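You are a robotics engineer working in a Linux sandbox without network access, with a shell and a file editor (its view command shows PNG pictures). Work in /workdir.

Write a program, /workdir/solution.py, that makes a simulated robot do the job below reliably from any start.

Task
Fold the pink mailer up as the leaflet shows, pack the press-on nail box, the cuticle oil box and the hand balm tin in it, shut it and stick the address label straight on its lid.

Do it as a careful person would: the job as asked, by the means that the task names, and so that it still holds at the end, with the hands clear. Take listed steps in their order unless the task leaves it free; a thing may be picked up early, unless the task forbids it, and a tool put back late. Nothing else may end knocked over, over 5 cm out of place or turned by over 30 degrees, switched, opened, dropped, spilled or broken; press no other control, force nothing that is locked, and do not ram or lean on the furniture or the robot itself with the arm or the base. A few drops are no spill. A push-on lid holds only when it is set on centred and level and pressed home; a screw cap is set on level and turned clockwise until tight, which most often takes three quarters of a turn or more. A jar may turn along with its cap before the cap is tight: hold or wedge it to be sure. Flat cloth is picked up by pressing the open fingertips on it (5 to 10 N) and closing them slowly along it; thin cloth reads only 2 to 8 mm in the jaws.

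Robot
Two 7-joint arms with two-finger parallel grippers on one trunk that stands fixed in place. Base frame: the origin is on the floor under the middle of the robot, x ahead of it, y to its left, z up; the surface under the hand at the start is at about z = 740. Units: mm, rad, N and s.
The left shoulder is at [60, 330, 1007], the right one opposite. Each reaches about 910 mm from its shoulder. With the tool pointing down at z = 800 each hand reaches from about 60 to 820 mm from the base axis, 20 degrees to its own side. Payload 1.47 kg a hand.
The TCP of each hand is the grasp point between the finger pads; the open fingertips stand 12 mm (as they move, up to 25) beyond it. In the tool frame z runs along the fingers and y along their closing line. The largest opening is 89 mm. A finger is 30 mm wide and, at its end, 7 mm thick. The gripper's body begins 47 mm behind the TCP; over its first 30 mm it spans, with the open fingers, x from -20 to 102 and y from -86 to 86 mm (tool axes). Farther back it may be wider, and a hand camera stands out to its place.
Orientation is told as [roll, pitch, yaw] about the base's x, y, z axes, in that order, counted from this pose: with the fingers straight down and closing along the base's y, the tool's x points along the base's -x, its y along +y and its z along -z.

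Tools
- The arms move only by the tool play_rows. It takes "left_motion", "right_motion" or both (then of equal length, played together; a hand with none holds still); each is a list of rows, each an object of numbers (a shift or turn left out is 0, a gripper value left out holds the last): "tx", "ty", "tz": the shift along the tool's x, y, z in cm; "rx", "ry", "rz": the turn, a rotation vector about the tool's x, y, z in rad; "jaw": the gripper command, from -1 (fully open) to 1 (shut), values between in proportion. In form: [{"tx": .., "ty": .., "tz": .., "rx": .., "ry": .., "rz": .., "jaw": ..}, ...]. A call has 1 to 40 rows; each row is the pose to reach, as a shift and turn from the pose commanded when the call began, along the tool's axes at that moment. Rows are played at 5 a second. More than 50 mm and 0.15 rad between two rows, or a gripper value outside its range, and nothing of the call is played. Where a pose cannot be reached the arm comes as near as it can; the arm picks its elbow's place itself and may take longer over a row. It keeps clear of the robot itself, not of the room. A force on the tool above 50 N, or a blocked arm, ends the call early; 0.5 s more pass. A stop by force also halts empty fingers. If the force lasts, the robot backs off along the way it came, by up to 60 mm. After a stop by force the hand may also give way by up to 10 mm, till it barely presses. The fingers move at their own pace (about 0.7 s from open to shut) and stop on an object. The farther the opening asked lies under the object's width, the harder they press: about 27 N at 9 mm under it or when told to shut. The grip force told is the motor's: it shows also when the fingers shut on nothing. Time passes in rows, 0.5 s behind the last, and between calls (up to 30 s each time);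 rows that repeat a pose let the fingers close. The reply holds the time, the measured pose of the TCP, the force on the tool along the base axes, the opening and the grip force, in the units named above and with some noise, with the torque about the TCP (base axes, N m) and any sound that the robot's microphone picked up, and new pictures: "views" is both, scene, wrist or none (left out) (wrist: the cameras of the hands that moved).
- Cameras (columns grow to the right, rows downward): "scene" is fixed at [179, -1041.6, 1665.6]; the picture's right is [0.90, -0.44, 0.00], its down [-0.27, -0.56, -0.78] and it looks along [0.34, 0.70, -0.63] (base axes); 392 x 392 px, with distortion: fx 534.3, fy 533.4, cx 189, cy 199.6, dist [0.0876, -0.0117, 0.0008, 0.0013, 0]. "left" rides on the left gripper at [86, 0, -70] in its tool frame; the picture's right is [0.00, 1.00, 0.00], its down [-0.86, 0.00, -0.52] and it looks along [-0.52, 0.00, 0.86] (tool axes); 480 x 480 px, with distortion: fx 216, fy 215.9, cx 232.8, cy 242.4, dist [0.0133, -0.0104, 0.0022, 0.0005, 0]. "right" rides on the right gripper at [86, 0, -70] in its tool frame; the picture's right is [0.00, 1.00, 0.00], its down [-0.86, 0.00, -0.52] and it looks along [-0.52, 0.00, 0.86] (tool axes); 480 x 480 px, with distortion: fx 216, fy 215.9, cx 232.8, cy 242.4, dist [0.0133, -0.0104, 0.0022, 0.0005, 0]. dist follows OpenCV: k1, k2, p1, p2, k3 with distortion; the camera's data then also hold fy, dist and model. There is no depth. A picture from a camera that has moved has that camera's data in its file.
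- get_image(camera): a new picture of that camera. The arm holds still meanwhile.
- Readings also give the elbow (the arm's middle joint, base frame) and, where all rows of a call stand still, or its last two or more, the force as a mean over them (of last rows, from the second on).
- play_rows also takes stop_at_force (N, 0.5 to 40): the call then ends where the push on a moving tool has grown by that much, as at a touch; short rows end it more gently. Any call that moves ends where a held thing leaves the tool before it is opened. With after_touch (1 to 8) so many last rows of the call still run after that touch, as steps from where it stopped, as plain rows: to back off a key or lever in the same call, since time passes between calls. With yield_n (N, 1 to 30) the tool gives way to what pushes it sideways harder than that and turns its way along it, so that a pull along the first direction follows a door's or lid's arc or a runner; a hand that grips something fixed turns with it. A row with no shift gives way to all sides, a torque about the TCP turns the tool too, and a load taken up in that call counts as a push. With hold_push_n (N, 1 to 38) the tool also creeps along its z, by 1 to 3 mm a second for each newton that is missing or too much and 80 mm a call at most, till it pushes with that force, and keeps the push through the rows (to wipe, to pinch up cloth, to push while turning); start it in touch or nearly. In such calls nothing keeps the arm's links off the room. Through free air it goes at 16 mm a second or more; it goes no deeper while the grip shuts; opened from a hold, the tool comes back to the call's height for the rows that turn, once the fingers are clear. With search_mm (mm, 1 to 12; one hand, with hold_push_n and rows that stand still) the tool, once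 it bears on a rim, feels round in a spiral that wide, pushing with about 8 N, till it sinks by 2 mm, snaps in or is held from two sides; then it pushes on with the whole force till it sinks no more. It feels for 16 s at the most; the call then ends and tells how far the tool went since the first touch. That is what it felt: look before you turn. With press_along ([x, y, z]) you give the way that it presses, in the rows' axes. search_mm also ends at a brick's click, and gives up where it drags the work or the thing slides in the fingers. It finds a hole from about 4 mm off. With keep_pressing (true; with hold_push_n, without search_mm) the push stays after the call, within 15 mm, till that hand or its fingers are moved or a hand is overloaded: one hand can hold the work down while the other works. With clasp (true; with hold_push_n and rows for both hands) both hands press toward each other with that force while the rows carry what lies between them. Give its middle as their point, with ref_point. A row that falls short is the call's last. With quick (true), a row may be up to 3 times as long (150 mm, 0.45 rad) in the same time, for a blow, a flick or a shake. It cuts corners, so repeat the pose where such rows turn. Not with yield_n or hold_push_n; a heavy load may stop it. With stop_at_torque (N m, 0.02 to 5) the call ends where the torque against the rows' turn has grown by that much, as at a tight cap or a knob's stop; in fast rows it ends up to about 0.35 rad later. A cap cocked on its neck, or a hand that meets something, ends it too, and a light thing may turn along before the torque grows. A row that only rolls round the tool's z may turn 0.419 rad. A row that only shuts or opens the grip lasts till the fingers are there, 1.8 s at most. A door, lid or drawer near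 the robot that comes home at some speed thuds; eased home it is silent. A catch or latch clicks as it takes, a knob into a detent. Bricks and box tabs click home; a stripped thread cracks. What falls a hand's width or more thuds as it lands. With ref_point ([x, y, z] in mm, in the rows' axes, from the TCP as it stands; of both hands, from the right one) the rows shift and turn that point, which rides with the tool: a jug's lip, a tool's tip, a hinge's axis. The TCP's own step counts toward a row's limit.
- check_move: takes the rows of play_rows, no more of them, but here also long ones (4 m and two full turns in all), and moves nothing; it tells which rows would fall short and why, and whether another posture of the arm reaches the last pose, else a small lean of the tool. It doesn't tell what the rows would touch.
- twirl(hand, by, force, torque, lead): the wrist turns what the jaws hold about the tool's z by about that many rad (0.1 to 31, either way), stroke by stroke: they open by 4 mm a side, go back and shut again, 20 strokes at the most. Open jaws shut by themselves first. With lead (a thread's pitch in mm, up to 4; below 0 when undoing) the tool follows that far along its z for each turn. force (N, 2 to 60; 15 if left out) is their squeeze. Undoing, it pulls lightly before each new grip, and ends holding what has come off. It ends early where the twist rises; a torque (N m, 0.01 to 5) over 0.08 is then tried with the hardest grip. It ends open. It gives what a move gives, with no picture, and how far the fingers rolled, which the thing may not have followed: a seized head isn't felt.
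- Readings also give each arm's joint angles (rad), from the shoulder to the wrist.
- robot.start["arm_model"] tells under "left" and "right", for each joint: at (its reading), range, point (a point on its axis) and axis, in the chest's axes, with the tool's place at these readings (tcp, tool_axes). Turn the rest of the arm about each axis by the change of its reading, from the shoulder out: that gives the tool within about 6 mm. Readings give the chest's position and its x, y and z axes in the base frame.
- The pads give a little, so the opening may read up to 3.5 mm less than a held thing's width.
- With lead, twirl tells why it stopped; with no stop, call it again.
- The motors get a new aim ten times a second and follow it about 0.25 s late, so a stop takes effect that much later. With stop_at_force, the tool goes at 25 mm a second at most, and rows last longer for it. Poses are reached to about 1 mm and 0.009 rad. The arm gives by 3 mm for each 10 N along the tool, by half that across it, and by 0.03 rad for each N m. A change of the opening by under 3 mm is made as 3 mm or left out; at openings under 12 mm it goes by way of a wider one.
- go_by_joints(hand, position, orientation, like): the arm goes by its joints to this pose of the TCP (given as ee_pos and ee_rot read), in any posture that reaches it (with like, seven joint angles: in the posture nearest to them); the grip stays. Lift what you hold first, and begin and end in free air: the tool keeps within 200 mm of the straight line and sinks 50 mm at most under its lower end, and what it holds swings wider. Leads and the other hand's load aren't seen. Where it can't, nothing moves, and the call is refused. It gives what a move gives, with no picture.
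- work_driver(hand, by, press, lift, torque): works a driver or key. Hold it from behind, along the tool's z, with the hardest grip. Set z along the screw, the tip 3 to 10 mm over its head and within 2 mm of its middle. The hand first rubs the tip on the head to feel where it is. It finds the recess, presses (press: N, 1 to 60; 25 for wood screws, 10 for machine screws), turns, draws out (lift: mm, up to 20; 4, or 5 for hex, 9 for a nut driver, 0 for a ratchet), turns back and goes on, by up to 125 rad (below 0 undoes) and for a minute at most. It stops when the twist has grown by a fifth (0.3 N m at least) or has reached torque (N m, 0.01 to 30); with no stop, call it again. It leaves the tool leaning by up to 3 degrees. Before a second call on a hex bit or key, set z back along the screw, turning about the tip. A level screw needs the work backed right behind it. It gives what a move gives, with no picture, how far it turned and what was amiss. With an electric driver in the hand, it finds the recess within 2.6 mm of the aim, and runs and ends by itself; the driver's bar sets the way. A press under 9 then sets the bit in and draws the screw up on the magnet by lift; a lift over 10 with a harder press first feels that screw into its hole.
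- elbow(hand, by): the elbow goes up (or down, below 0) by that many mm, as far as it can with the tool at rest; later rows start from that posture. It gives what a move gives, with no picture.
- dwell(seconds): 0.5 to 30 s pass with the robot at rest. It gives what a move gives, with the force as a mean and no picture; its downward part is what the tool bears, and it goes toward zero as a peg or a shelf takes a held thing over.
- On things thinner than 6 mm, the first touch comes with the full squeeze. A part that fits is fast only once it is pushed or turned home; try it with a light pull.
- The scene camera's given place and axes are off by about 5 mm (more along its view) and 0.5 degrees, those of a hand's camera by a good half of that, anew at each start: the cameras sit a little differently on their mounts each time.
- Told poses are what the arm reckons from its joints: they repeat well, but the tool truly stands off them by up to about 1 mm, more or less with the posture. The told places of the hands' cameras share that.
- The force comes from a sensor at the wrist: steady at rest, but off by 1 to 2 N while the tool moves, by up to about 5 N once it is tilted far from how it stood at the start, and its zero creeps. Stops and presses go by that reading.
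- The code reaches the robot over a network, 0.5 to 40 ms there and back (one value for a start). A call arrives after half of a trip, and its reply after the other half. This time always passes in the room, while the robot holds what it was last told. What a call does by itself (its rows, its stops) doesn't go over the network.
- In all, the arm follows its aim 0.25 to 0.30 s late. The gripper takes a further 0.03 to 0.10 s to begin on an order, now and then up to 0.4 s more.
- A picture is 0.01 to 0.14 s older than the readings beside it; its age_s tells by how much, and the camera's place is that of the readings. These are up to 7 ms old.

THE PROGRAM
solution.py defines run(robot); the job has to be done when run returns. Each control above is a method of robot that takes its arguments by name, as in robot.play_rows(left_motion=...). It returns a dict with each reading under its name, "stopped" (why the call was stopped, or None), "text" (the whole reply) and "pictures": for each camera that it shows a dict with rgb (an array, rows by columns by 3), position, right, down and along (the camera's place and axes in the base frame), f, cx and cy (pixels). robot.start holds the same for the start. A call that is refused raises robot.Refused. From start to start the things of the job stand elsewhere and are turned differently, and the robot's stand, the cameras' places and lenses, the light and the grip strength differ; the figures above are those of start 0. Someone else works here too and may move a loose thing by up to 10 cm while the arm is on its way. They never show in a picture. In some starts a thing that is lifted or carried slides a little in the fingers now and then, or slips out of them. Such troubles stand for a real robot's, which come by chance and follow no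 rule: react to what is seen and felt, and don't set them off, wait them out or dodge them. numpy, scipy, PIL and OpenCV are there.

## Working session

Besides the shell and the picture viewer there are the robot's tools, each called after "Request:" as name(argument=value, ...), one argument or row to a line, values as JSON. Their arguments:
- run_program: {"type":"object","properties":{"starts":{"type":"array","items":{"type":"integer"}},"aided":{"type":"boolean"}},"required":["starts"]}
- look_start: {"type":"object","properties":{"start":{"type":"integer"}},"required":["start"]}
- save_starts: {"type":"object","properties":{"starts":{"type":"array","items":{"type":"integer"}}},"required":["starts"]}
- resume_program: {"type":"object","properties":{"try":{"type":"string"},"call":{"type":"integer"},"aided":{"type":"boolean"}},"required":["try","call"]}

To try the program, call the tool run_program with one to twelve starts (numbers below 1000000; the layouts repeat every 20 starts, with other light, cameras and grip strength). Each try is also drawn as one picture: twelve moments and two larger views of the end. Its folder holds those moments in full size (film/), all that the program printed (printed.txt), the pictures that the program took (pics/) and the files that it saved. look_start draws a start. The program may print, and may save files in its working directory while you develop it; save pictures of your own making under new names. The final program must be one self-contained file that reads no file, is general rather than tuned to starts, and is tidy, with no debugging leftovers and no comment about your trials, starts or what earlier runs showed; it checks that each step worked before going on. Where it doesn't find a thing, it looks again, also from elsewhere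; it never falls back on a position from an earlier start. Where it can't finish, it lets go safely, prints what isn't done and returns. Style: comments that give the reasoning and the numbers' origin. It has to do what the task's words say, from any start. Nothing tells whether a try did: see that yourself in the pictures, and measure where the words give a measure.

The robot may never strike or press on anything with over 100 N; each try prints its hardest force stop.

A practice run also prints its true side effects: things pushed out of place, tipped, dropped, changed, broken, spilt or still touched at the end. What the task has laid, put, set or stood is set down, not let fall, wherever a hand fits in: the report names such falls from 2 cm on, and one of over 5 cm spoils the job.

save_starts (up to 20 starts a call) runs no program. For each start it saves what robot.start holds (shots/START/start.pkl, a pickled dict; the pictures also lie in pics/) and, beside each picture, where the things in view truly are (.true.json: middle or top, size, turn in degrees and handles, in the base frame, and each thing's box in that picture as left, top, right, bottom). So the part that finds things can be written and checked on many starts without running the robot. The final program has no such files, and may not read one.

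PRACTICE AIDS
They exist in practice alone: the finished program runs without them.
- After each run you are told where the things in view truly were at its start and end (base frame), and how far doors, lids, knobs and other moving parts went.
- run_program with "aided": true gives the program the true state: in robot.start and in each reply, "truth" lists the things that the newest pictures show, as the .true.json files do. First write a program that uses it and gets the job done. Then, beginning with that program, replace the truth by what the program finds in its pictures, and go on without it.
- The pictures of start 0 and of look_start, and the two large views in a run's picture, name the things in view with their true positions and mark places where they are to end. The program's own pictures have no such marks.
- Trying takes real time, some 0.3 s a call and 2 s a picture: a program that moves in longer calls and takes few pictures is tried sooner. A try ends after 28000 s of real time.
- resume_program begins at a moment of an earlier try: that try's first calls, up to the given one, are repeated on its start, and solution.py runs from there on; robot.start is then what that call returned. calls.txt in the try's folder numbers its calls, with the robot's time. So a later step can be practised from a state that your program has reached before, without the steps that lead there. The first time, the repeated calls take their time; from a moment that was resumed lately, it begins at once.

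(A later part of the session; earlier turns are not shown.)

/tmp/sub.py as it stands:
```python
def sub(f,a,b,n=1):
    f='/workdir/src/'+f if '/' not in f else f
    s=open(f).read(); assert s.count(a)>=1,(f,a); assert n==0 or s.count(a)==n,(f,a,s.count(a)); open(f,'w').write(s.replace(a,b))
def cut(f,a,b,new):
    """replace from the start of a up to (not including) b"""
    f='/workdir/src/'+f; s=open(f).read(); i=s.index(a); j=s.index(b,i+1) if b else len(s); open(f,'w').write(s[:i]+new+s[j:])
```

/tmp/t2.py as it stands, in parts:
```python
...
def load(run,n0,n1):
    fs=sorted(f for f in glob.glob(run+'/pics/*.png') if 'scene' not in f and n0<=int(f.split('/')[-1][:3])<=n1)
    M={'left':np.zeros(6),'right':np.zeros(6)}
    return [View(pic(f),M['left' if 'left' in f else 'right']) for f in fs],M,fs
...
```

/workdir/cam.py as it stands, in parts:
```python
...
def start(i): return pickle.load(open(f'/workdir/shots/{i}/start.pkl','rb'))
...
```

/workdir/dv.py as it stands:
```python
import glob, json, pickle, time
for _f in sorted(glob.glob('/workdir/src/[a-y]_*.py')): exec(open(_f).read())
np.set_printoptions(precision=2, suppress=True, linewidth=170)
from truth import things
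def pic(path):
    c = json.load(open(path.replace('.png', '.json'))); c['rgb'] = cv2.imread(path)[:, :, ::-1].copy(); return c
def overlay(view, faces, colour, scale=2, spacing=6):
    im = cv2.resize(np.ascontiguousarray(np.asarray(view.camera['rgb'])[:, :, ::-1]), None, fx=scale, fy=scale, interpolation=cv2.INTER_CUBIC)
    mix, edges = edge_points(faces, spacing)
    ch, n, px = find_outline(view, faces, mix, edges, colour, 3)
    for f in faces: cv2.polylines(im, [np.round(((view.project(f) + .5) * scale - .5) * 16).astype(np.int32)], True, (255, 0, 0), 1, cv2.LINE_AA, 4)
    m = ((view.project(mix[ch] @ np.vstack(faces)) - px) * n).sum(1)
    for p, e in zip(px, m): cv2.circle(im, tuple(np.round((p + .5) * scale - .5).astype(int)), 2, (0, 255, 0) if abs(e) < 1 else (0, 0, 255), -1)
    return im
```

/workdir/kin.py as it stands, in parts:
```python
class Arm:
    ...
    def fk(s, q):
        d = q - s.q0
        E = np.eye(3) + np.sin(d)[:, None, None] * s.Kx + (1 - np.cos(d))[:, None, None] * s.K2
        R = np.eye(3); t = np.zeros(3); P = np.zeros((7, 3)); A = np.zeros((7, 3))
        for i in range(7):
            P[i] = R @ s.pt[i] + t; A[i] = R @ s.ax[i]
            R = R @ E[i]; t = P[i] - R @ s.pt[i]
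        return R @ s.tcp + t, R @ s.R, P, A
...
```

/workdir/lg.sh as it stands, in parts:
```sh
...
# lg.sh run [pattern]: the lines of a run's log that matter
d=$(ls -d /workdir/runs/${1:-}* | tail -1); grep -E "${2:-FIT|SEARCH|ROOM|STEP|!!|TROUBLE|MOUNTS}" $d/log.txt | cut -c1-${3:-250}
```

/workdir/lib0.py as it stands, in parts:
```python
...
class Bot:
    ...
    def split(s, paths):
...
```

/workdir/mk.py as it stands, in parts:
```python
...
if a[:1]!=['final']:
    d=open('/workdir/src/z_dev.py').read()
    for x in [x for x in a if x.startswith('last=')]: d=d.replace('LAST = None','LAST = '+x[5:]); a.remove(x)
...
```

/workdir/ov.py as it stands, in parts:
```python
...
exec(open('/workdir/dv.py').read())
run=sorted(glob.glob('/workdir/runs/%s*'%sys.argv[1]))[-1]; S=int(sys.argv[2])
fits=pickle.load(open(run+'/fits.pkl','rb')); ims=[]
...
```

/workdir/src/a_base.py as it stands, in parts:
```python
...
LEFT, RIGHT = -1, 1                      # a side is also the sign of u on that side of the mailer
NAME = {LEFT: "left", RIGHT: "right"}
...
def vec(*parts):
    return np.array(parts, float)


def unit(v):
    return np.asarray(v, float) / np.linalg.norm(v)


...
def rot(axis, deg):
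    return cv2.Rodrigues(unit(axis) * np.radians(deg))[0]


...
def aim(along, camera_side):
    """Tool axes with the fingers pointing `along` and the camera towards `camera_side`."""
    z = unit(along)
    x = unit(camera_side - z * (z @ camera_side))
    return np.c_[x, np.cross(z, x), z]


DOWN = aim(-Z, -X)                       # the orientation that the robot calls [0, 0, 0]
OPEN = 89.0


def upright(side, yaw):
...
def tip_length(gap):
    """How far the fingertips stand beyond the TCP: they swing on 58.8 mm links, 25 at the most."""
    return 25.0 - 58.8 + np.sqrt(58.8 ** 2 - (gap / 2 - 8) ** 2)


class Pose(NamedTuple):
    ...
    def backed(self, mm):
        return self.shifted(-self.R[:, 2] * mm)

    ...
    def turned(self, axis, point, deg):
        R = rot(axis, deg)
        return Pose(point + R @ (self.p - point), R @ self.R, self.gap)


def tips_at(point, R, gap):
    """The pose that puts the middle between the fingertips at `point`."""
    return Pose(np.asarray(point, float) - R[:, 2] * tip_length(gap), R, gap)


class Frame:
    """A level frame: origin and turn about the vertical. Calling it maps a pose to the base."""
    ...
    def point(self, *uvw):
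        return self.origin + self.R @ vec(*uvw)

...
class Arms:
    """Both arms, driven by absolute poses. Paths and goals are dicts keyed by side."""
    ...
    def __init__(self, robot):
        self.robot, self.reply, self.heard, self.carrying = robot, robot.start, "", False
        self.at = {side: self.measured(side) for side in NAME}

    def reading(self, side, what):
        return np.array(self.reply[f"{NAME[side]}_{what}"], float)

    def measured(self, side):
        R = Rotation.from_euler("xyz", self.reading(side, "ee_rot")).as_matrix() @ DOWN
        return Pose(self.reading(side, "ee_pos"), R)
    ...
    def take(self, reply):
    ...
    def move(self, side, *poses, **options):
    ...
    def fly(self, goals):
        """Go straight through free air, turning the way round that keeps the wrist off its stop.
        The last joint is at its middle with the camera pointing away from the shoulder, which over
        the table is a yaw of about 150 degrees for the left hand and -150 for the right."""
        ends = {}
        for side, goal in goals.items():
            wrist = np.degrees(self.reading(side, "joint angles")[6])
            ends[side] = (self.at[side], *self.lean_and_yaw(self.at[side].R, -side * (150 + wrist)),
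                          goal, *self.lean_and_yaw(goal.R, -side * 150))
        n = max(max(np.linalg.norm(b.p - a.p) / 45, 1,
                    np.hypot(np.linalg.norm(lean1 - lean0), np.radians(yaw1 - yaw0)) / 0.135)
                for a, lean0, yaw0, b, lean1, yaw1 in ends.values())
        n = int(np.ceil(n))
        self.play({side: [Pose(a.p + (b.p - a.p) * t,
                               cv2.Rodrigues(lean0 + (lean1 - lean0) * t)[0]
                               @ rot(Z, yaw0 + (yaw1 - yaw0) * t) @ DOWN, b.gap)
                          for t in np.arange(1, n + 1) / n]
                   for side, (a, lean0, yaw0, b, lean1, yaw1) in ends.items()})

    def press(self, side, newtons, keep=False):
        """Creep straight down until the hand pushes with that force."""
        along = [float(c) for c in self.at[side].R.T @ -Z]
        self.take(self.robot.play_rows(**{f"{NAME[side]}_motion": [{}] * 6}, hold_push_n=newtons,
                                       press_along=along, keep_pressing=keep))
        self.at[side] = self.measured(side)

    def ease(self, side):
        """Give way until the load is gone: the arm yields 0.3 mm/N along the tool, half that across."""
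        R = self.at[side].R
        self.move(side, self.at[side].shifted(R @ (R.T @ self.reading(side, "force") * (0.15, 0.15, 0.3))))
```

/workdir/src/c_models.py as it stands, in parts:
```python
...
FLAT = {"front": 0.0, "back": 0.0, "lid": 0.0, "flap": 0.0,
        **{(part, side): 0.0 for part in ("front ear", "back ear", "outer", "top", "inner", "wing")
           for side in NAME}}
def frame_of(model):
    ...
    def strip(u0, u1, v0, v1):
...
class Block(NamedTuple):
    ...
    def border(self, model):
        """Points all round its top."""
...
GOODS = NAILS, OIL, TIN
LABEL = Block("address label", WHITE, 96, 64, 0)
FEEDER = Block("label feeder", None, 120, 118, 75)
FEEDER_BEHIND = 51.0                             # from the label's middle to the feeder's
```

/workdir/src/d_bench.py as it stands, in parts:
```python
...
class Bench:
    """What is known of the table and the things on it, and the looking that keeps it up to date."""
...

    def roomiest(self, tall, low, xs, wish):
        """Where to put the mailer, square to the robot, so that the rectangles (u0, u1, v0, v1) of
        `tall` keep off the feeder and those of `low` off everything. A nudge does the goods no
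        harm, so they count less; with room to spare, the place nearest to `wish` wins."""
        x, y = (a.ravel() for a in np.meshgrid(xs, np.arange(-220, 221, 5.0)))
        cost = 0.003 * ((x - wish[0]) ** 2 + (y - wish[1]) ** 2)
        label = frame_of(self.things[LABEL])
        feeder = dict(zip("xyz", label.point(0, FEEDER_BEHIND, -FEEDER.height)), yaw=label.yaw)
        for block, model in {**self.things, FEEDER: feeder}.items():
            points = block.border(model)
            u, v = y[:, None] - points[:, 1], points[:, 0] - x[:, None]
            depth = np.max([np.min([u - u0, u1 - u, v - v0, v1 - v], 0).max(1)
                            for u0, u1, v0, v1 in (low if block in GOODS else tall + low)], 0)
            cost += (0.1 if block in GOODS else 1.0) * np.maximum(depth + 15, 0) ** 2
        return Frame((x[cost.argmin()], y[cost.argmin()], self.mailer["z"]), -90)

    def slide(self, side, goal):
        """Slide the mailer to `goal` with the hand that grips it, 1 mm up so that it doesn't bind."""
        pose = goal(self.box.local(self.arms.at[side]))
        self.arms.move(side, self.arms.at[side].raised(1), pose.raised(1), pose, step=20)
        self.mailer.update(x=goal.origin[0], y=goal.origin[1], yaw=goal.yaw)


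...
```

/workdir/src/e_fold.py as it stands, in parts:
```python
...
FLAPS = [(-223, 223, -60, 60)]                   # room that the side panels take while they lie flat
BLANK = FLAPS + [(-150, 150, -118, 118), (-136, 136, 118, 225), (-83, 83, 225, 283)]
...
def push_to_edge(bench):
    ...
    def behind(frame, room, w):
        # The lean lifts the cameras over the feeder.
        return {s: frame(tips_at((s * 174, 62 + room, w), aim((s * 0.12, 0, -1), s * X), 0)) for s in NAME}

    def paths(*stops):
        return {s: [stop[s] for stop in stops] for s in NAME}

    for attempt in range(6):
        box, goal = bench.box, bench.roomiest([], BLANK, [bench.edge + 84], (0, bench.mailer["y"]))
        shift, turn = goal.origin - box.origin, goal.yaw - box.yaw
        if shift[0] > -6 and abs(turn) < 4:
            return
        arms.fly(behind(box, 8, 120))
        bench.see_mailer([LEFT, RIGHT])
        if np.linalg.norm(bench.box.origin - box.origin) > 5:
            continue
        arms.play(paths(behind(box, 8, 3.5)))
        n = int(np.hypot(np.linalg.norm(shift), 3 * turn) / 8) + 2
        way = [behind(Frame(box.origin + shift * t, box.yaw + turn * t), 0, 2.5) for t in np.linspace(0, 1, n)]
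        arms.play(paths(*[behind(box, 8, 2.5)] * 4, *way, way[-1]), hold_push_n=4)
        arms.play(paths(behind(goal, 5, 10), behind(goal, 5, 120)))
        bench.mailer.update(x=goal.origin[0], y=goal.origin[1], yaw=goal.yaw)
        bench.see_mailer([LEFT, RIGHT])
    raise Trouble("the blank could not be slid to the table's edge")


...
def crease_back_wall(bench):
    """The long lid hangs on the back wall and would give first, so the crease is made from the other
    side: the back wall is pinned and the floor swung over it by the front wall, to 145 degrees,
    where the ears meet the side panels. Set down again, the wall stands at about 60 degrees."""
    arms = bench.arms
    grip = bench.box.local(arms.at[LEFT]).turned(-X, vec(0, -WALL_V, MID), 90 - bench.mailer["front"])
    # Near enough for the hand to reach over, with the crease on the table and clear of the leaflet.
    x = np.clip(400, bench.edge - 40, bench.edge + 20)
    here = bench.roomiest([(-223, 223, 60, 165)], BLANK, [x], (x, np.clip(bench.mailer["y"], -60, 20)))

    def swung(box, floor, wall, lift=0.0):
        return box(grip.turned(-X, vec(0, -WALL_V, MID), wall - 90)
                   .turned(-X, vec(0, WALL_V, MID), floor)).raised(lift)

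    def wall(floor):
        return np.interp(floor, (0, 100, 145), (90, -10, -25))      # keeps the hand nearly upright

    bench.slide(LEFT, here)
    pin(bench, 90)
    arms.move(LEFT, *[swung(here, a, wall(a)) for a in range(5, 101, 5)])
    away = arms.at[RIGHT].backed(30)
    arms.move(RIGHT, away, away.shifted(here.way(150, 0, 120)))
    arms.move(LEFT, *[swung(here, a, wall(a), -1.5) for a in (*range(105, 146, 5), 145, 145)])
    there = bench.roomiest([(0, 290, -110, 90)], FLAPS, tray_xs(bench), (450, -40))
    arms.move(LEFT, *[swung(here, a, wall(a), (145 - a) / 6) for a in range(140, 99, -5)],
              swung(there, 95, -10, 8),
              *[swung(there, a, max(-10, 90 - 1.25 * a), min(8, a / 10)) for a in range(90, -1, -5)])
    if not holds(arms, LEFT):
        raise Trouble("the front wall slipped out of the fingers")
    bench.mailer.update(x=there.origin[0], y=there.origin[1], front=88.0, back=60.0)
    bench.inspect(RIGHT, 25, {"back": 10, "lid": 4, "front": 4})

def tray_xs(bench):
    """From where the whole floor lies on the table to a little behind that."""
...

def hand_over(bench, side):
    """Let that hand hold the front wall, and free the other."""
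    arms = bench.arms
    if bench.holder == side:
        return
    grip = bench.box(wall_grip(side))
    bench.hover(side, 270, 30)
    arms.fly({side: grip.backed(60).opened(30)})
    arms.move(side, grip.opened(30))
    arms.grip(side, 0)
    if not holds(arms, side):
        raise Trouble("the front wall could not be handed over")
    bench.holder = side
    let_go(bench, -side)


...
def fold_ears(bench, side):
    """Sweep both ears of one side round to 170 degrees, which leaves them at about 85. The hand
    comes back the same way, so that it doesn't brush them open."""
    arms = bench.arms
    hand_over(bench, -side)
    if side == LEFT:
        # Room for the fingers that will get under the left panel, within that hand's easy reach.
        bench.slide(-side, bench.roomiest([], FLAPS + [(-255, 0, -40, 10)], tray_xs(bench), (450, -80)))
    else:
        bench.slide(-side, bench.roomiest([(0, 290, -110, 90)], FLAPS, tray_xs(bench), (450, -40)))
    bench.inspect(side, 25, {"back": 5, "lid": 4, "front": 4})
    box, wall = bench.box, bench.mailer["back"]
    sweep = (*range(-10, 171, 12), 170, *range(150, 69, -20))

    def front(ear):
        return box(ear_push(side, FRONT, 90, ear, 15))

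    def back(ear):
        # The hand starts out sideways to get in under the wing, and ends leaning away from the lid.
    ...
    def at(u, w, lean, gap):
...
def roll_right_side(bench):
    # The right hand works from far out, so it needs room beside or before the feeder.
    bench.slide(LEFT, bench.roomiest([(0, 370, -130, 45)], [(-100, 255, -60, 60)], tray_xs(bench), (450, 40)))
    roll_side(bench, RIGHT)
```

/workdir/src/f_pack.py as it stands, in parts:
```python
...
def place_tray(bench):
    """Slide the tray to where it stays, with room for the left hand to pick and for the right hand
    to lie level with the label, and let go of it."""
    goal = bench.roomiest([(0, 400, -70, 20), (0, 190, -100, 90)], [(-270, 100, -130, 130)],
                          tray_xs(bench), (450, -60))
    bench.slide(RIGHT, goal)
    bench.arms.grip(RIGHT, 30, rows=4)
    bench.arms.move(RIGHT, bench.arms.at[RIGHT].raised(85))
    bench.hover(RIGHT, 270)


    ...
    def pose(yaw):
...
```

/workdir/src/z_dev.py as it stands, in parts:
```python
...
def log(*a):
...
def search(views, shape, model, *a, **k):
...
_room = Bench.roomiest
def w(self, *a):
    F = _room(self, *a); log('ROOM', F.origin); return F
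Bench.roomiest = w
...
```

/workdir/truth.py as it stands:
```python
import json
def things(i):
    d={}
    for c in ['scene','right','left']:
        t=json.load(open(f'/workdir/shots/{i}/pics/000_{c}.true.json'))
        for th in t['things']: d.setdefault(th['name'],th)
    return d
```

```bash
cd /workdir; cat > lc.py <<'E'
# lc.py run [from-pattern] [max lines]: compact log
import sys,glob,re
d=sorted(glob.glob('/workdir/runs/%s*'%sys.argv[1]))[-1]; t=open(d+'/log.txt').read()
if len(sys.argv)>2: t=t[re.search(sys.argv[2],t).start():]
t=re.sub(r'#\d+ picture \w+\n','',t); out=[]; last={}
for b in re.split(r'\n(?! )',t):
    L=b.split('\n'); h=L[0]
    if h.startswith('#'):
        h=re.sub(r'/(fly|move|grip|press|hover|inspect):\d+',r'/\1',h); h=re.sub(r'^(#\d+) (\w+:\d+/)*(\w+:\d+)',r'\1 \3',h)
        h=h.replace('; the commanded pose is now the measured one','').replace('; the commanded pose now lies on the row\'s line, as far along as the tool got','').replace('the force on the tool changed by as much as was asked','touch').replace('keep_pressing=','keep').replace('hold_push_n','push')
        s=h[:220]
        for l in L[1:]:
            for k,m in re.findall(r'([lr]) (\[[^\]]*\] F\[[^\]]*\] w\S+ q\[[^\]]*\])',l):
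                m=re.sub(r'\[ ','[',re.sub(' +',' ',m)); v=[float(x) for x in re.findall(r'-?[\d.]+',m)[:7]]
                if k not in last or max(abs(a-c) for a,c in zip(v,last[k]))>2.5: s+=' |'+k+m; last[k]=v
            if l.strip().startswith('T'):
                m=re.match(r'\s*T (\([^)]*\)|None) ?(.*)',l); a=dict(x.split('=') for x in m.group(2).split()); a['M']=m.group(1)
                ch={k:v for k,v in a.items() if last.get(k)!=v and v!='None'}; last.update(ch)
                if ch: s+=' T '+' '.join((k+'=' if k!='M' else '')+v for k,v in ch.items())
        out.append(s)
    else: out.append(re.sub(r'(ERR \[[^\]]*\]) [A-Z]+=.*',r'\1',h)[:220])
print('\n'.join(out[:int(sys.argv[3]) if len(sys.argv)>3 else 999]))
E
for s in 1 16 19; do python3 lc.py 064_start$s\$ 2>/dev/null; done; ls runs | tail -3
```

```text
064_start1
064_start16
064_start19
```

```bash
cd /workdir; sed -i "s|d=sorted(glob.glob('/workdir/runs/%s\*'%sys.argv\[1\]))\[-1\]|d=sorted(glob.glob('/workdir/runs/'+(sys.argv[1].replace('_','_start') if '_' in sys.argv[1] else sys.argv[1]+'*')))[-1]|" lc.py; python3 lc.py 064_1 "==== STEP 1" 14; python3 lc.py 064_16 "==== STEP 1"; python3 lc.py 064_19 "==== STEP 1" 36
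```

```text
==== STEP 1 raise the front wall call 15
ROOM [ 515.6 -145.   740.4]
#16 push_to_edge:715/fly t=19.3  l5r5  !! left hand out of reach, approached as far as the arm can: row 4 (row 4: the arm is stretched; short by 25.0 mm and 0.07 rad) |l[664 -22 927] F[0 0 0] w0.0/19 q[34 66 -14 21 9 94 109] |r[592 -327 911] F[0 0 0] w0.0/19 q[64 49 -82 103 45 75 79] T (591 -167 741 -109 0)
FIT pink mailer agree 1233 like 0.99 [0.99, 0.99] x=591.1 y=-166.9 yaw=-109.5 ERR [ 0.1  0.1 -0.5] 
#19 push_to_edge:719 t=20.7  l4r4  !! left hand out of reach, approached as far as the arm can: row 1 (row 1: the arm is stretched; short by 11.0 mm and 0.017 rad) |l[672 -23 897] F[0 0 0] w0.0/19 q[34 67 -12 25 7 89 107] |r[594 -334 876] F[0 0 1] w0.0/19 q[62 52 -78 104 48 71 78]
#20 push_to_edge:722 t=21.5  l21r21 push=4 !! left hand out of reach, approached as far as the arm can: row 1 (row 1: the arm is stretched; short by 32.0 mm and 0.035 rad) |l[675 -23 884] F[-1 0 0] w0.0/18 q[34 68 -12 25 6 88 107] |r[595 -340 837] F[0 0 0] w0.0/19 q[60 54 -74 105 50 67 77]
#21 push_to_edge:723 t=24.5  l7r7   |l[584 26 884] F[0 0 0] w0.0/19 q[41 34 -12 84 1 66 120] |r[582 -316 884] F[0 0 0] w0.0/19 q[69 48 -80 109 45 67 63]
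FIT pink mailer agree 12 like 0.51 [0.43, 0.57] x=516.9 y=-150.3 yaw=-87.7 ERR [-74.1  16.7  21.3] 
SEARCH pink mailer score 0.49 moved [ 78. -18.] ERR [ 2.6  4.  -1. ] ([591.0, -167.0, 741.0], 0)
FIT pink mailer agree 903 like 0.99 [0.99, 0.99] x=590.9 y=-167.1 yaw=-109.6 ERR [-0.1 -0.1 -0.6] 
ROOM [ 515.6 -145.   740.4]
#24 push_to_edge:715/fly t=27.4  l4r4  !! left hand out of reach, approached as far as the arm can: row 3 (row 3: the arm is stretched; short by 8.0 mm and 0.017 rad) |l[676 -13 886] F[0 0 0] w0.0/19 q[33 69 -9 22 2 91 106] |r[595 -342 886] F[0 0 0] w0.0/20 q[63 51 -79 104 46 70 75]
FIT pink mailer agree 1059 like 0.99 [0.99, 0.99] x=591.1 y=-167.0 yaw=-109.6 ERR [ 0.1 -0.  -0.6] 
#27 push_to_edge:719 t=28.6  l3r3  !! left hand out of reach, approached as far as the arm can: row 1 (row 1: the arm is stretched; short by 32.0 mm and 0.017 rad) |l[678 -12 876] F[0 0 0] w0.0/19 q[33 69 -8 23 2 89 105] |r[596 -345 845] F[0 0 0] w0.0/19 q[60 53 -75 106 49 67 75]
==== STEP 1 raise the front wall call 16
ROOM [417.   40.  740.3]
#17 push_to_edge:715/fly t=25.4  l4r4   |l[582 204 884] F[0 0 0] w0.0/21 q[-105 -45 106 105 41 66 72] |r[549 -136 885] F[0 0 0] w0.0/22 q[30 18 -7 108 -4 58 122] T (496 41 741 -95 0)
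FIT pink mailer agree 843 like 0.99 [0.99, 0.99] x=496.0 y=41.2 yaw=-95.7 ERR [ 0.   0.2 -0.7] 
#20 push_to_edge:719 t=27.0  l3r3   |l[582 204 768] F[0 0 0] w0.0/21 q[-110 -54 117 108 51 55 68] |r[549 -136 768] F[0 0 0] w0.0/21 q[30 30 -7 112 -4 42 122]
#21 push_to_edge:722 t=30.9  l17r17 push=4  |l[478 211 766] F[1 0 2] w0.0/21 q[-91 -47 109 130 54 49 72] |r[480 -132 766] F[3 0 4] w0.0/21 q[34 21 -7 127 -7 35 123] T (417 39 742 -90 0)
#22 push_to_edge:723 t=32.3  l4r4   |l[484 211 884] F[0 0 0] w0.0/21 q[-79 -42 88 127 41 63 77] |r[483 -131 882] F[0 0 0] w0.0/20 q[34 8 -6 122 -6 54 121] T (416 40 742 -90 0)
FIT pink mailer agree 894 like 0.99 [0.99, 0.99] x=416.7 y=40.1 yaw=-90.1 ERR [ 0.7  0.1 -0.1] 
ROOM [417.   40.  740.3]
#25 raise_front_wall:765/hover/fly t=33.9  l3   |l[396 276 950] F[0 0 0] w0.0/21 q[-56 -46 55 141 38 74 66]
#26 raise_front_wall:765/hover/fly t=39.3  l24  
#27 pin:738/fly t=40.9  r5   |r[450 -28 810] F[0 0 0] w0.0/21 q[25 23 3 117 34 53 98]
#28 pin:739 t=41.6  r1   |r[450 -28 775] F[1 0 0] w0.0/21 q[25 27 3 117 35 49 95]
#29 pin:740/press t=43.4  r6 push=25 keepTrue  |r[450 -28 768] F[-8 -5 25] w0.0/20 q[25 28 3 116 35 49 95] T (417 40 741 -90 0)
#30 raise_front_wall:767/fly t=45.9  l9   |l[249 -20 795] F[0 1 0] w0.0/22 q[-19 -44 104 151 34 19 -32]
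#31 raise_front_wall:769 t=54.9  l40   |l[276 -20 849] F[0 1 0] w0.0/21 q[-13 -36 87 151 12 22 -24] |r[453 -27 769] F[-3 -3 24] w0.0/21 q[25 28 3 116 35 48 95] T FW=63 (420 41 741 -90 0)
#32 raise_front_wall:771/inspect/hover/fly t=57.9  l8   |l[396 275 950] F[0 0 0] w88.9/0 q[-6 -25 14 143 7 61 -87] T (421 41 741 -90 0)
#33 raise_front_wall:771/inspect/hover/fly t=64.0  l24  
#34 raise_front_wall:771/inspect/hover/fly t=65.2  l3   |l[396 180 949] F[0 0 0] w88.9/0 q[-39 -34 55 137 30 67 89]
FIT pink mailer agree 768 like 0.99 [0.99, 0.99] x=420.8 y=41.4 yaw=-90.5 front=62.8 ERR [-0.2  0.4 -0.5]
#37 raise_front_wall:773/fly t=66.8  l3   |l[362 100 849] F[-1 0 -1] w69.8/0 q[-31 -21 62 150 57 44 77]
#38 raise_front_wall:774 t=67.8  l2   |l[363 79 794] F[-1 1 -1] w69.8/0 q[-38 6 74 152 37 18 91]
#39 raise_front_wall:775 t=70.6  l7   |l[362 81 799] F[-4 1 2] w3.1/24 q[-41 3 77 152 42 21 87] T FW=90
#40 raise_front_wall:776/hover/fly t=72.3  r6   |l[363 81 799] F[-1 2 3] w2.7/24 q[-41 3 77 152 43 21 87] |r[398 -194 937] F[0 0 0] w88.9/0 q[25 -19 -3 141 -1 57 112] T (422 42 742 -90 0)
#41 ease:243 t=73.1  l1   T (421 42 742 -90 0)
FIT pink mailer agree 831 like 0.99 [0.98, 1.0] x=422.6 y=41.1 yaw=-90.6 front=89.2 ERR [ 1.6 -0.9 -0.6]
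==== STEP 2 raise the back wall call 43
ROOM [353.   50.  740.3]
#44 slide:658 t=75.3  l6   |l[293 90 800] F[-1 0 -1] w3.1/24 q[-20 -23 67 161 74 35 73] T FW=89 (352 51 742 -90 0)
#45 pin:738/fly t=76.8  r5   |r[449 -19 808] F[0 0 0] w0.0/21 q[27 24 1 115 34 54 99] T (353 51 742 -90 0)
#46 pin:739 t=77.6  r1   |r[450 -20 774] F[1 0 0] w0.0/21 q[27 28 2 115 35 50 96]
#47 pin:740/press t=79.3  r6 push=25 keepTrue  |r[450 -20 768] F[-7 -5 24] w0.0/21 q[27 29 2 115 35 50 96]
#48 crease_back_wall:805 t=83.9  l20   |l[429 92 917] F[-8 4 -1] w4.7/25 q[-39 -13 62 134 40 53 87] |r[455 -19 768] F[2 -1 22] w0.0/20 q[27 29 2 114 35 50 96] T BW=91 FW=4 (422 53 801 -93 91)
#49 crease_back_wall:807 t=86.5  r6   |l[432 91 917] F[-1 1 -1] w2.7/24 q[-38 -14 62 135 41 52 88] |r[458 -180 900] F[1 0 0] w0.0/21 q[16 8 -7 120 25 71 90] T FW=32 ROW=-2 (462 50 810 -90 59)
#50 crease_back_wall:808 t=89.2  l11   |l[537 90 859] F[-3 0 2] w3.1/24 q[-19 46 46 87 -1 78 120] T BW=35 FW=86 LOW=2 (557 51 777 -89 35)
ROOM [398.   95.  740.3]
#51 crease_back_wall:810 t=95.8  l30   |l[338 135 800] F[-1 0 1] w3.1/24 q[-34 -17 66 158 65 37 66] T BW=36 FW=90 (397 94 744 -90 1)
#52 crease_back_wall:816/inspect/hover/fly t=97.2  r4   |r[377 -140 950] F[0 0 0] w88.9/0 q[23 -18 7 138 3 60 122] T (397 95 744 -90 1)
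#53 crease_back_wall:816/inspect/hover/fly t=104.4  r33  
#54 crease_back_wall:816/inspect/hover/fly t=106.3  r3   |r[378 -46 951] F[0 0 0] w88.9/0 q[64 -8 -21 128 -3 59 -111]
FIT pink mailer agree 234 like 0.98 [0.98, 0.99] x=397.6 y=92.7 yaw=-89.4 back=38.8 lid=-1.0 front=88.8 ERR [ 0.6 -2.3  0.6]

==== STEP 1 raise the front wall call 16
ROOM [ 414.8 -170.   739.6]
#17 push_to_edge:715/fly t=25.9  l6r6   |l[470 14 884] F[0 0 0] w0.0/22 q[35 19 4 106 -4 62 164] |r[659 -272 884] F[0 0 0] w0.0/19 q[60 62 -81 91 58 76 32] T (507 -167 741 -57 0)
FIT pink mailer agree 834 like 0.99 [0.99, 0.99] x=506.2 y=-168.1 yaw=-56.8 ERR [-0.8 -1.1  0.2] 
#20 push_to_edge:719 t=27.4  l3r3   |l[471 14 768] F[0 0 0] w0.0/22 q[33 30 6 110 -7 47 166] |r[658 -274 768] F[0 0 0] w0.0/19 q[59 70 -72 94 67 65 29]
#21 push_to_edge:722 t=32.6  l23r23 push=4  |l[477 2 766] F[0 2 4] w0.0/22 q[31 31 10 109 -15 45 140] |r[477 -341 766] F[0 0 1] w0.0/18 q[81 61 -80 134 70 59 45] T (405 -166 742 -87 0)
#22 push_to_edge:723 t=34.1  l4r4   |l[481 0 883] F[0 0 0] w0.0/22 q[30 21 11 104 -10 61 136] |r[482 -340 884] F[0 0 0] w0.0/19 q[88 58 -99 130 54 71 50]
FIT pink mailer agree 843 like 0.99 [0.99, 0.99] x=404.0 y=-166.5 yaw=-86.8 ERR [-1.  -0.5  0.2] 
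ROOM [ 414.8 -165.   739.6]
#25 raise_front_wall:765/hover/fly t=35.9  l4   |l[370 66 948] F[0 0 0] w0.0/22 q[28 -11 12 132 3 59 129]
#26 raise_front_wall:765/hover/fly t=41.3  l24  
#27 pin:738/fly t=43.0  r5   |r[441 -233 807] F[0 0 0] w0.0/19 q[73 48 -78 124 61 87 52]
#28 pin:739 t=43.8  r1   |r[441 -233 772] F[0 0 1] w0.0/19 q[69 51 -73 124 65 85 49]
#29 pin:740/press t=45.6  r6 push=25 keepTrue  |r[441 -233 769] F[-5 2 25] w0.0/19 q[69 51 -72 124 65 85 49] T (405 -166 741 -87 0)
#30 raise_front_wall:767/fly t=47.0  l7  !! left hand out of reach, approached as far as the arm can: row 4 (row 4: the arm would meet the other arm; short by 27.0 mm and 0.052 rad) |l[305 -20 875] F[0 0 0] w0.0/22 q[45 -4 15 140 -20 39 -14]
#31 raise_front_wall:769 t=47.7  l40  !! left hand out of reach, approached as far as the arm can: row 1 (row 1: the arm would meet the other arm; short by 46.0 mm and 0.07 rad)
#32 raise_front_wall:769 t=48.5  l4  !! left hand out of reach, approached as far as the arm can: row 1 (row 1: the arm would meet the other arm; short by 37.0 mm and 0.105 rad)
#33 raise_front_wall:771/inspect/hover/fly t=49.9  l3   |l[371 67 950] F[0 0 0] w88.9/0 q[39 -10 1 131 0 59 -49]
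#34 raise_front_wall:771/inspect/hover/fly t=55.4  l24  
#35 raise_front_wall:771/inspect/hover/fly t=56.6  l3   |l[376 -29 949] F[0 0 0] w88.9/0 q[30 3 19 116 -1 61 139]
FIT pink mailer agree 528 like 0.99 [0.98, 0.99] x=404.0 y=-166.8 yaw=-86.7 front=37.4 ERR [-1.  -0.8  0.3] 
#38 raise_front_wall:765/hover/fly t=58.9  l3   |l[372 66 950] F[0 0 0] w0.0/22 q[25 -11 14 131 3 60 128]
#39 raise_front_wall:765/hover/fly t=64.3  l24  
#40 pin:738/fly t=65.2  r1   |r[440 -234 799] F[0 0 0] w0.0/19 q[72 48 -77 124 61 87 51] T (405 -166 742 -87 0)
#41 pin:739 t=66.0  r1   |r[440 -233 773] F[0 0 0] w0.0/19 q[69 50 -73 124 64 85 49]
#42 pin:740/press t=67.8  r6 push=25 keepTrue  |r[441 -233 769] F[-8 2 25] w0.0/19 q[68 50 -72 123 64 85 49] T (405 -166 741 -87 0)
#43 raise_front_wall:767/fly t=69.3  l7  !! left hand out of reach, approached as far as the arm can: row 4 (row 4: the arm would meet the other arm; short by 23.0 mm and 0.052 rad) |l[304 -23 874] F[0 0 0] w0.0/22 q[43 -4 17 140 -21 38 -12]
#44 raise_front_wall:769 t=70.1  l40  !! left hand out of reach, approached as far as the arm can: row 1 (row 1: the arm would meet the other arm; short by 45.0 mm and 0.07 rad)
#45 raise_front_wall:769 t=70.9  l4  !! left hand out of reach, approached as far as the arm can: row 1 (row 1: the arm would meet the other arm; short by 36.0 mm and 0.105 rad)
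#46 raise_front_wall:771/inspect/hover/fly t=72.3  l4   |l[370 67 950] F[0 0 0] w88.9/0 q[41 -11 -1 131 0 59 -48]
#47 raise_front_wall:771/inspect/hover/fly t=77.7  l24  
#48 raise_front_wall:771/inspect/hover/fly t=79.7  l3   |l[376 -28 950] F[0 0 0] w88.9/0 q[27 3 22 117 -1 60 140]
FIT pink mailer agree 534 like 0.99 [0.98, 0.99] x=404.0 y=-166.8 yaw=-86.7 front=37.1 ERR [-1.  -0.8  0.3] 
#51 raise_front_wall:765/hover/fly t=81.2  l3   |l[371 68 950] F[0 0 0] w0.0/23 q[23 -11 16 132 4 59 127]
#52 raise_front_wall:765/hover/fly t=86.6  l24  
#53 pin:738/fly t=87.4  r1   |r[440 -233 799] F[0 0 1] w0.0/19 q[72 47 -76 124 60 85 52] T (405 -166 742 -87 0)
```

```bash
cd /workdir; cat > /tmp/t6.py <<'E'
exec(open('/workdir/dv.py').read())
Rot=Rotation; exec(open('kin.py').read())
st=pickle.load(open('shots/0/start.pkl','rb')); A={h:Arm(st,h) for h in ('left','right')}
a=A['left']; print(np.degrees(a.lim).round().T); p,Q,P,Ax=a.fk(a.q0); print(P.round(),p, (P-p)@Q)
for j4 in (0,10,20,30,40,150,160,166):
    q=a.q0.copy(); q[3]=np.radians(j4); p,Q,P,_=a.fk(q); w=p-Q[:,2]*np.linalg.norm(((P[5]-p)@Q)[2]); print(j4,np.linalg.norm(P[5]-vec(60,330,1007)).round(),np.linalg.norm(w-vec(60,330,1007)).round())
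import re,sys
def swivel(h,q):
    p,Q,P,_=A[h].fk(np.radians(q)); s=1 if h=='left' else -1; S=vec(60,330*s,1007); d=unit(P[5]-S); e=P[3]-S; side=unit(np.cross(Z,d)); up=np.cross(d,side)
    return round(np.degrees(np.arctan2(e@side*s,e@up)))
for run in ('058_start0','064_start19','064_start16','063_start3'):
    t=open('runs/%s/log.txt'%run).read(); out=[];last=None
    for m in re.finditer(r'#(\d+) .*\n.*? q\[([^\]]*)\].*? q\[([^\]]*)\]',t):
        v=swivel('left',list(map(float,m.group(2).split()))),swivel('right',list(map(float,m.group(3).split())))
        if last is None or max(abs(v[0]-last[0]),abs(v[1]-last[1]))>7: out.append('%s:%d,%d'%(m.group(1),*v)); last=v
    print(run,' '.join(out))
E
python3 /tmp/t6.py
```

```text
[[-175. -116. -175.   -3. -175.  -95. -175.]
 [ 175.  118.  175.  181.  175.  178.  175.]]
[[  60.  330. 1007.]
 [  60.  330. 1007.]
 [  28.  370. 1296.]
 [  74.  345. 1304.]
 [ 378.  171. 1286.]
 [ 378.  171. 1286.]
 [ 444.  132. 1189.]] [ 443.63  131.71 1038.8 ] [[ 383.72  198.37   31.66]
 [ 383.72  198.37   31.66]
 [ 415.22  237.81 -256.95]
 [ 369.92  212.71 -265.34]
 [  65.4    38.74 -246.81]
 [  65.4    38.74 -246.81]
 [   0.      0.07 -149.8 ]]
0 636.0 710.0
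10 645.0 720.0
20 649.0 725.0
30 648.0 724.0
40 642.0 718.0
150 293.0 346.0
160 242.0 294.0
166 211.0 263.0
058_start0 1:-5,22 4:-9,9 7:-10,-10 10:-19,-27 13:2,-27 17:2,-36 40:-19,-34 44:9,-35 54:22,-34 55:7,-33 56:7,-41 61:7,-9 64:7,5 65:7,26 66:7,63 67:7,53 68:7,35 72:7,8 74:7,-1 79:-5,0 85:63,0 86:49,0 87:32,0 91:8,0 92:-9,0 100:-9,30 101:-9,11 102:-9,-11 106:11,-8 107:48,-8 110:87,-8 112:59,-6 119:59,3 124:57,55 125:57,63 126:57,28
064_start19 1:5,9 5:4,-19 8:2,-50 11:2,-64 27:0,-47 57:10,-47 58:57,-47
064_start16 1:5,0 5:-3,0 8:-27,0 11:-39,0 26:-14,-1 30:-43,1 32:-7,1 33:-30,1 37:-19,1 38:6,1 44:-21,1 48:-12,1 50:32,-1 51:-16,-1 53:-16,10
063_start3 1:-9,-3 8:6,1 11:-10,-4 18:-23,-6 29:-17,4 44:-22,-5 45:-22,-22 46:-22,-14 48:-22,-1 49:17,-1 54:-24,-1 59:-22,-24 60:-22,-1 61:18,-1 64:28,-1 66:17,-2
```

```bash
cd /workdir; python3 - <<'E'
import pickle,numpy as np
for i in (0,1,7,16,19):
    st=pickle.load(open(f'shots/{i}/start.pkl','rb')); print(st['chest position'],np.round(st['chest axes'][0],3),st['arm_model']['left']['point'][:2],st['arm_model']['right']['point'][1], st['left_elbow'])
E
python3 - <<'E'
exec(open('/tmp/sub.py').read())
sub('a_base.py','''        self.at = {side: self.measured(side) for side in NAME}
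''','''        self.at = {side: self.measured(side) for side in NAME}
        chest, axes = vec(*robot.start["chest position"]), np.array(robot.start["chest axes"])
        self.shoulder = {side: chest + robot.start["arm_model"][NAME[side]]["point"][1] @ axes for side in NAME}
''')
sub('a_base.py','''                   for side, (a, lean0, yaw0, b, lean1, yaw1) in ends.items()})
''','''                   for side, (a, lean0, yaw0, b, lean1, yaw1) in ends.items()})
        for side in goals:
            # Turns of the wrist drag the elbow inwards, where it would meet the other arm.
            inwards = side * unit(np.cross(Z, self.at[side].backed(WRIST).p - self.shoulder[side]))
            if (self.reading(side, "elbow") - self.shoulder[side]) @ inwards > 80:
                self.take(self.robot.elbow(hand=NAME[side], by=200))

    def eased(self, side, pose):
        """The pose, leant about its fingertips towards the shoulder if the arm would be stretched."""
        to_wrist = pose.backed(WRIST).p - self.shoulder[side]
        excess = max(np.linalg.norm(to_wrist) - REACH, 0)
        return pose.turned(np.cross(to_wrist, Z), pose.backed(-tip_length(pose.gap)).p, np.degrees(excess / WRIST))
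''')
sub('a_base.py','''OPEN = 89.0
''','''OPEN = 89.0
WRIST, REACH = 247.0, 680.0              # from the TCP back to the wrist; the arm's 725 mm to it, less a margin
''')
cut('d_bench.py','    def roomiest','    def slide','''    def roomiest(self, body, xs, wish, tall=(), low=()):
        """Where to put the mailer, square to the robot. The rectangles (u0, u1, v0, v1) of its `body`
        must keep off everything on the way there; of the room for the hands, `low` must be clear of
        everything and `tall` of the feeder. A nudge does the goods no harm, so they count less; with
        room to spare, the place nearest to `wish` wins."""
        places = np.stack(np.meshgrid(xs, np.arange(-220, 221, 5.0)), -1).reshape(-1, 2)
        cost = 0.003 * ((places - wish) ** 2).sum(1)
        now, label = self.box, frame_of(self.things[LABEL])
        feeder = dict(zip("xyz", label.point(0, FEEDER_BEHIND, -FEEDER.height)), yaw=label.yaw)
        for block, model in {**self.things, FEEDER: feeder}.items():
            points, depths = block.border(model)[:, :2], []
            for t in (0.25, 0.5, 0.75, 1):
                offsets = points - (now.origin[:2] * (1 - t) + places * t)[:, None]
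                u, v = (offsets @ rot(Z, now.yaw * (1 - t) - 90 * t)[:2, :2]).T
                room = [] if t < 1 else [*low] if block in GOODS else [*low, *tall]
                depths += [np.min([u - u0, u1 - u, v - v0, v1 - v], 0).max(0) for u0, u1, v0, v1 in body + room]
            cost += (0.1 if block in GOODS else 1.0) * np.maximum(np.max(depths, 0) + 15, 0) ** 2
        return Frame((*places[cost.argmin()], self.mailer["z"]), -90)

''')
sub('e_fold.py','bench.roomiest([], BLANK, [bench.edge + 84], (0, bench.mailer["y"]))','bench.roomiest(BLANK, [bench.edge + 84], (0, bench.mailer["y"]))')
sub('e_fold.py','''        return {s: frame(tips_at((s * 174, 62 + room, w), aim((s * 0.12, 0, -1), s * X), 0)) for s in NAME}''',
'''        return {s: arms.eased(s, frame(tips_at((s * 174, 62 + room, w), aim((s * 0.12, 0, -1), s * X), 0)))
                for s in NAME}''')
sub('e_fold.py','bench.roomiest([(-223, 223, 60, 165)], BLANK, [x], (x, np.clip(bench.mailer["y"], -60, 20)))','bench.roomiest(BLANK, [x], (x, np.clip(bench.mailer["y"], -60, 20)), tall=[(-223, 223, 60, 165)])')
sub('e_fold.py','there = bench.roomiest([(0, 290, -110, 90)], FLAPS, tray_xs(bench), (450, -40))','there = place_for_ears(bench, RIGHT)')
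sub('e_fold.py','''    if side == LEFT:
        # Room for the fingers that will get under the left panel, within that hand's easy reach.
        bench.slide(-side, bench.roomiest([], FLAPS + [(-255, 0, -40, 10)], tray_xs(bench), (450, -80)))
    else:
        bench.slide(-side, bench.roomiest([(0, 290, -110, 90)], FLAPS, tray_xs(bench), (450, -40)))
''','''    bench.slide(-side, place_for_ears(bench, side))
''')
sub('e_fold.py','''def hand_over''','''def place_for_ears(bench, side):
    """The right hand needs room by the feeder; the left one for getting under the left panel later."""
    if side == RIGHT:
        return bench.roomiest(FLAPS, tray_xs(bench), (450, -40), tall=[(0, 290, -110, 90)])
    return bench.roomiest(FLAPS, tray_xs(bench), (450, -80), low=[(-255, 0, -40, 10)])


def hand_over''')
sub('e_fold.py','bench.roomiest([(0, 370, -130, 45)], [(-100, 255, -60, 60)], tray_xs(bench), (450, 40))','''bench.roomiest([(-100, 223, -60, 60)], tray_xs(bench), (450, 40),
                                     tall=[(0, 370, -130, 45)], low=[(0, 255, -60, 60)])''')
sub('f_pack.py','''bench.roomiest([(0, 400, -70, 20), (0, 190, -100, 90)], [(-270, 100, -130, 130)],
                          tray_xs(bench), (450, -60))''','''bench.roomiest([(-100, 100, -60, 60)], tray_xs(bench), (450, -60),
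                          tall=[(0, 400, -70, 20), (0, 190, -100, 90)], low=[(-270, 100, -130, 130)])''')
sub('e_fold.py','''    arms.move(LEFT, *[swung(here, a, wall(a)) for a in range(5, 101, 5)])''','''    arms.move(LEFT, *[swung(here, a, wall(a), bearing(a)) for a in range(5, 101, 5)])''')
sub('e_fold.py','wall(a), -1.5) for','wall(a), bearing(a)) for')
sub('e_fold.py','''    bench.slide(LEFT, here)
''','''    def bearing(floor):
        return np.interp(floor, (70, 95, 145), (0, -5, -3))         # some 15 N keep the crease from skidding

    bench.slide(LEFT, here)
''')
sub('z_dev.py','''def w(self, *a):
    F = _room(self, *a)''','''def w(self, *a, **k):
    F = _room(self, *a, **k)''')
E
cat > /tmp/t5.py <<'E'
exec(open('/workdir/dv.py').read())
EJ=json.load(open('edges.json'))
for i in range(20):
    T=things(i); b=Bench.__new__(Bench); t=T['pink mailer']
    b.mailer={**FLAT,'x':t['centre'][0],'y':t['centre'][1],'z':740,'yaw':t['yaw']}; b.edge=EJ[str(i)]
    b.things={g:dict(x=T[g.name]['centre'][0],y=T[g.name]['centre'][1],z=815.3 if g is LABEL else 740,yaw=T[g.name]['yaw']) for g in GOODS+(LABEL,)}
    G=[]; t0=time.time()
    def go(F): G.append(F); b.mailer.update(x=F.origin[0],y=F.origin[1],yaw=-90)
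    go(b.roomiest(BLANK, [b.edge + 84], (0, b.mailer["y"])))
    x = np.clip(400, b.edge - 40, b.edge + 20)
    go(b.roomiest(BLANK, [x], (x, np.clip(b.mailer["y"], -60, 20)), tall=[(-223, 223, 60, 165)]))
    go(place_for_ears(b,RIGHT)); go(place_for_ears(b,LEFT))
    go(b.roomiest([(-100, 223, -60, 60)], tray_xs(b), (450, 40),tall=[(0, 370, -130, 45)], low=[(0, 255, -60, 60)]))
    go(b.roomiest([(-100, 100, -60, 60)], tray_xs(b), (450, -60),tall=[(0, 400, -70, 20), (0, 190, -100, 90)], low=[(-270, 100, -130, 130)]))
    f=lambda F:'(%3d %4d)'%tuple(F.origin[:2])
    print('%2d E%d M(%d %4d %4d)'%(i,b.edge,*t['centre'][:2],t['yaw']),*map(f,G),'%.1f'%(time.time()-t0))
a=Arms.__new__(Arms); a.shoulder={LEFT:vec(60,330,1007)}
p=a.eased(LEFT,tips_at((705,-26,743),aim((0,.12,-1),Y),0)); print(p, np.linalg.norm(p.backed(247).p-a.shoulder[LEFT]))
E
python3 /tmp/t5.py
```

```text
[-0.1, 0.2, 1007.1] [ 1. -0.  0.] [[60.0, 330.0, 0.0], [60.0, 330.0, 0.0]] [60.0, -330.0, 0.0] [74.1, 344.0, 1304.1]
[0.1, 0.1, 1007.0] [ 1. -0.  0.] [[60.0, 330.0, 0.0], [60.0, 330.0, 0.0]] [60.0, -330.0, 0.0] [86.1, 313.1, 1303.0]
[0.1, 0.2, 1007.2] [ 1. -0.  0.] [[60.0, 330.0, 0.0], [60.0, 330.0, 0.0]] [60.0, -330.0, 0.0] [70.8, 523.9, 1233.0]
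[-0.1, 0.1, 1007.0] [ 1. -0.  0.] [[60.0, 330.0, 0.0], [60.0, 330.0, 0.0]] [60.0, -330.0, 0.0] [102.1, 253.1, 1291.3]
[0.1, 0.1, 1007.0] [ 1. -0.  0.] [[60.0, 330.0, 0.0], [60.0, 330.0, 0.0]] [60.0, -330.0, 0.0] [47.9, 301.8, 1303.0]
 0 E381 M(543 -113  -74) (465 -115) (400  -60) (451  -70) (451  -80) (451   40) (451 -115) 0.2
 1 E425 M(591 -167 -109) (509 -120) (400  -60) (490  -80) (490 -120) (490   20) (490 -155) 0.2
 2 E328 M(489  -63  -96) (412  -65) (348  -60) (413  -25) (448  -80) (443   55) (408  -75) 0.2
 3 E383 M(553   11  -81) (467   45) (400   20) (448   60) (448  -25) (448  100) (448  -40) 0.2
 4 E377 M(552 -115  -78) (461 -140) (397  -80) (442  -40) (442  -80) (447    5) (447 -170) 0.2
 5 E378 M(541   91  -83) (462   90) (398   50) (443  -40) (448  -80) (448   40) (443  -60) 0.2
 6 E380 M(550  -32  -98) (464  -30) (400  -30) (445   25) (450  -50) (445   40) (450  -65) 0.2
 7 E330 M(506   24  -70) (414   25) (350   20) (395  -40) (420  -80) (420   40) (450  -25) 0.2
 8 E333 M(502  -87  -93) (417  -85) (353  -60) (438  -70) (448 -100) (448   40) (448 -115) 0.2
 9 E377 M(556  -98  -97) (461  -85) (397  -80) (442  -35) (442 -110) (452   40) (452 -130) 0.2
10 E429 M(592 -117 -112) (513 -115) (400  -60) (494 -100) (494 -100) (494   25) (494 -155) 0.2
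11 E375 M(566  -60 -103) (459  -90) (395  -60) (440  -30) (440  -90) (450   40) (450 -110) 0.2
12 E327 M(487  -73  -73) (411  -85) (347  -60) (397  -35) (422  -90) (452   45) (452 -115) 0.2
13 E380 M(567   63  -85) (464   95) (400   60) (445  115) (445   25) (445   75) (450   20) 0.2
14 E376 M(558   16  -91) (460   15) (396   15) (451  -40) (451  -80) (451   40) (451  -60) 0.2
15 E378 M(562   -9  -59) (462   30) (398   20) (443   55) (443  -80) (443   40) (448  -40) 0.2
16 E330 M(496   41  -95) (414   75) (350   50) (395   95) (400  -80) (400   40) (425   15) 0.2
17 E380 M(560   21 -110) (464   20) (400   20) (450  -40) (450  -80) (450   40) (450  -60) 0.2
18 E334 M(488    1  -76) (418    0) (354    0) (424   25) (444  -45) (439   95) (404  -60) 0.2
19 E327 M(507 -167  -57) (411  -90) (347 -130) (392  -75) (452 -140) (452   15) (407 -155) 0.2
Pose(p=array([698.89, -25.24, 766.67]), R=array([[-0.01,  0.97,  0.25],
       [ 1.  ,  0.02, -0.03],
       [-0.03,  0.25, -0.97]]), gap=0) 673.7627296576236
```

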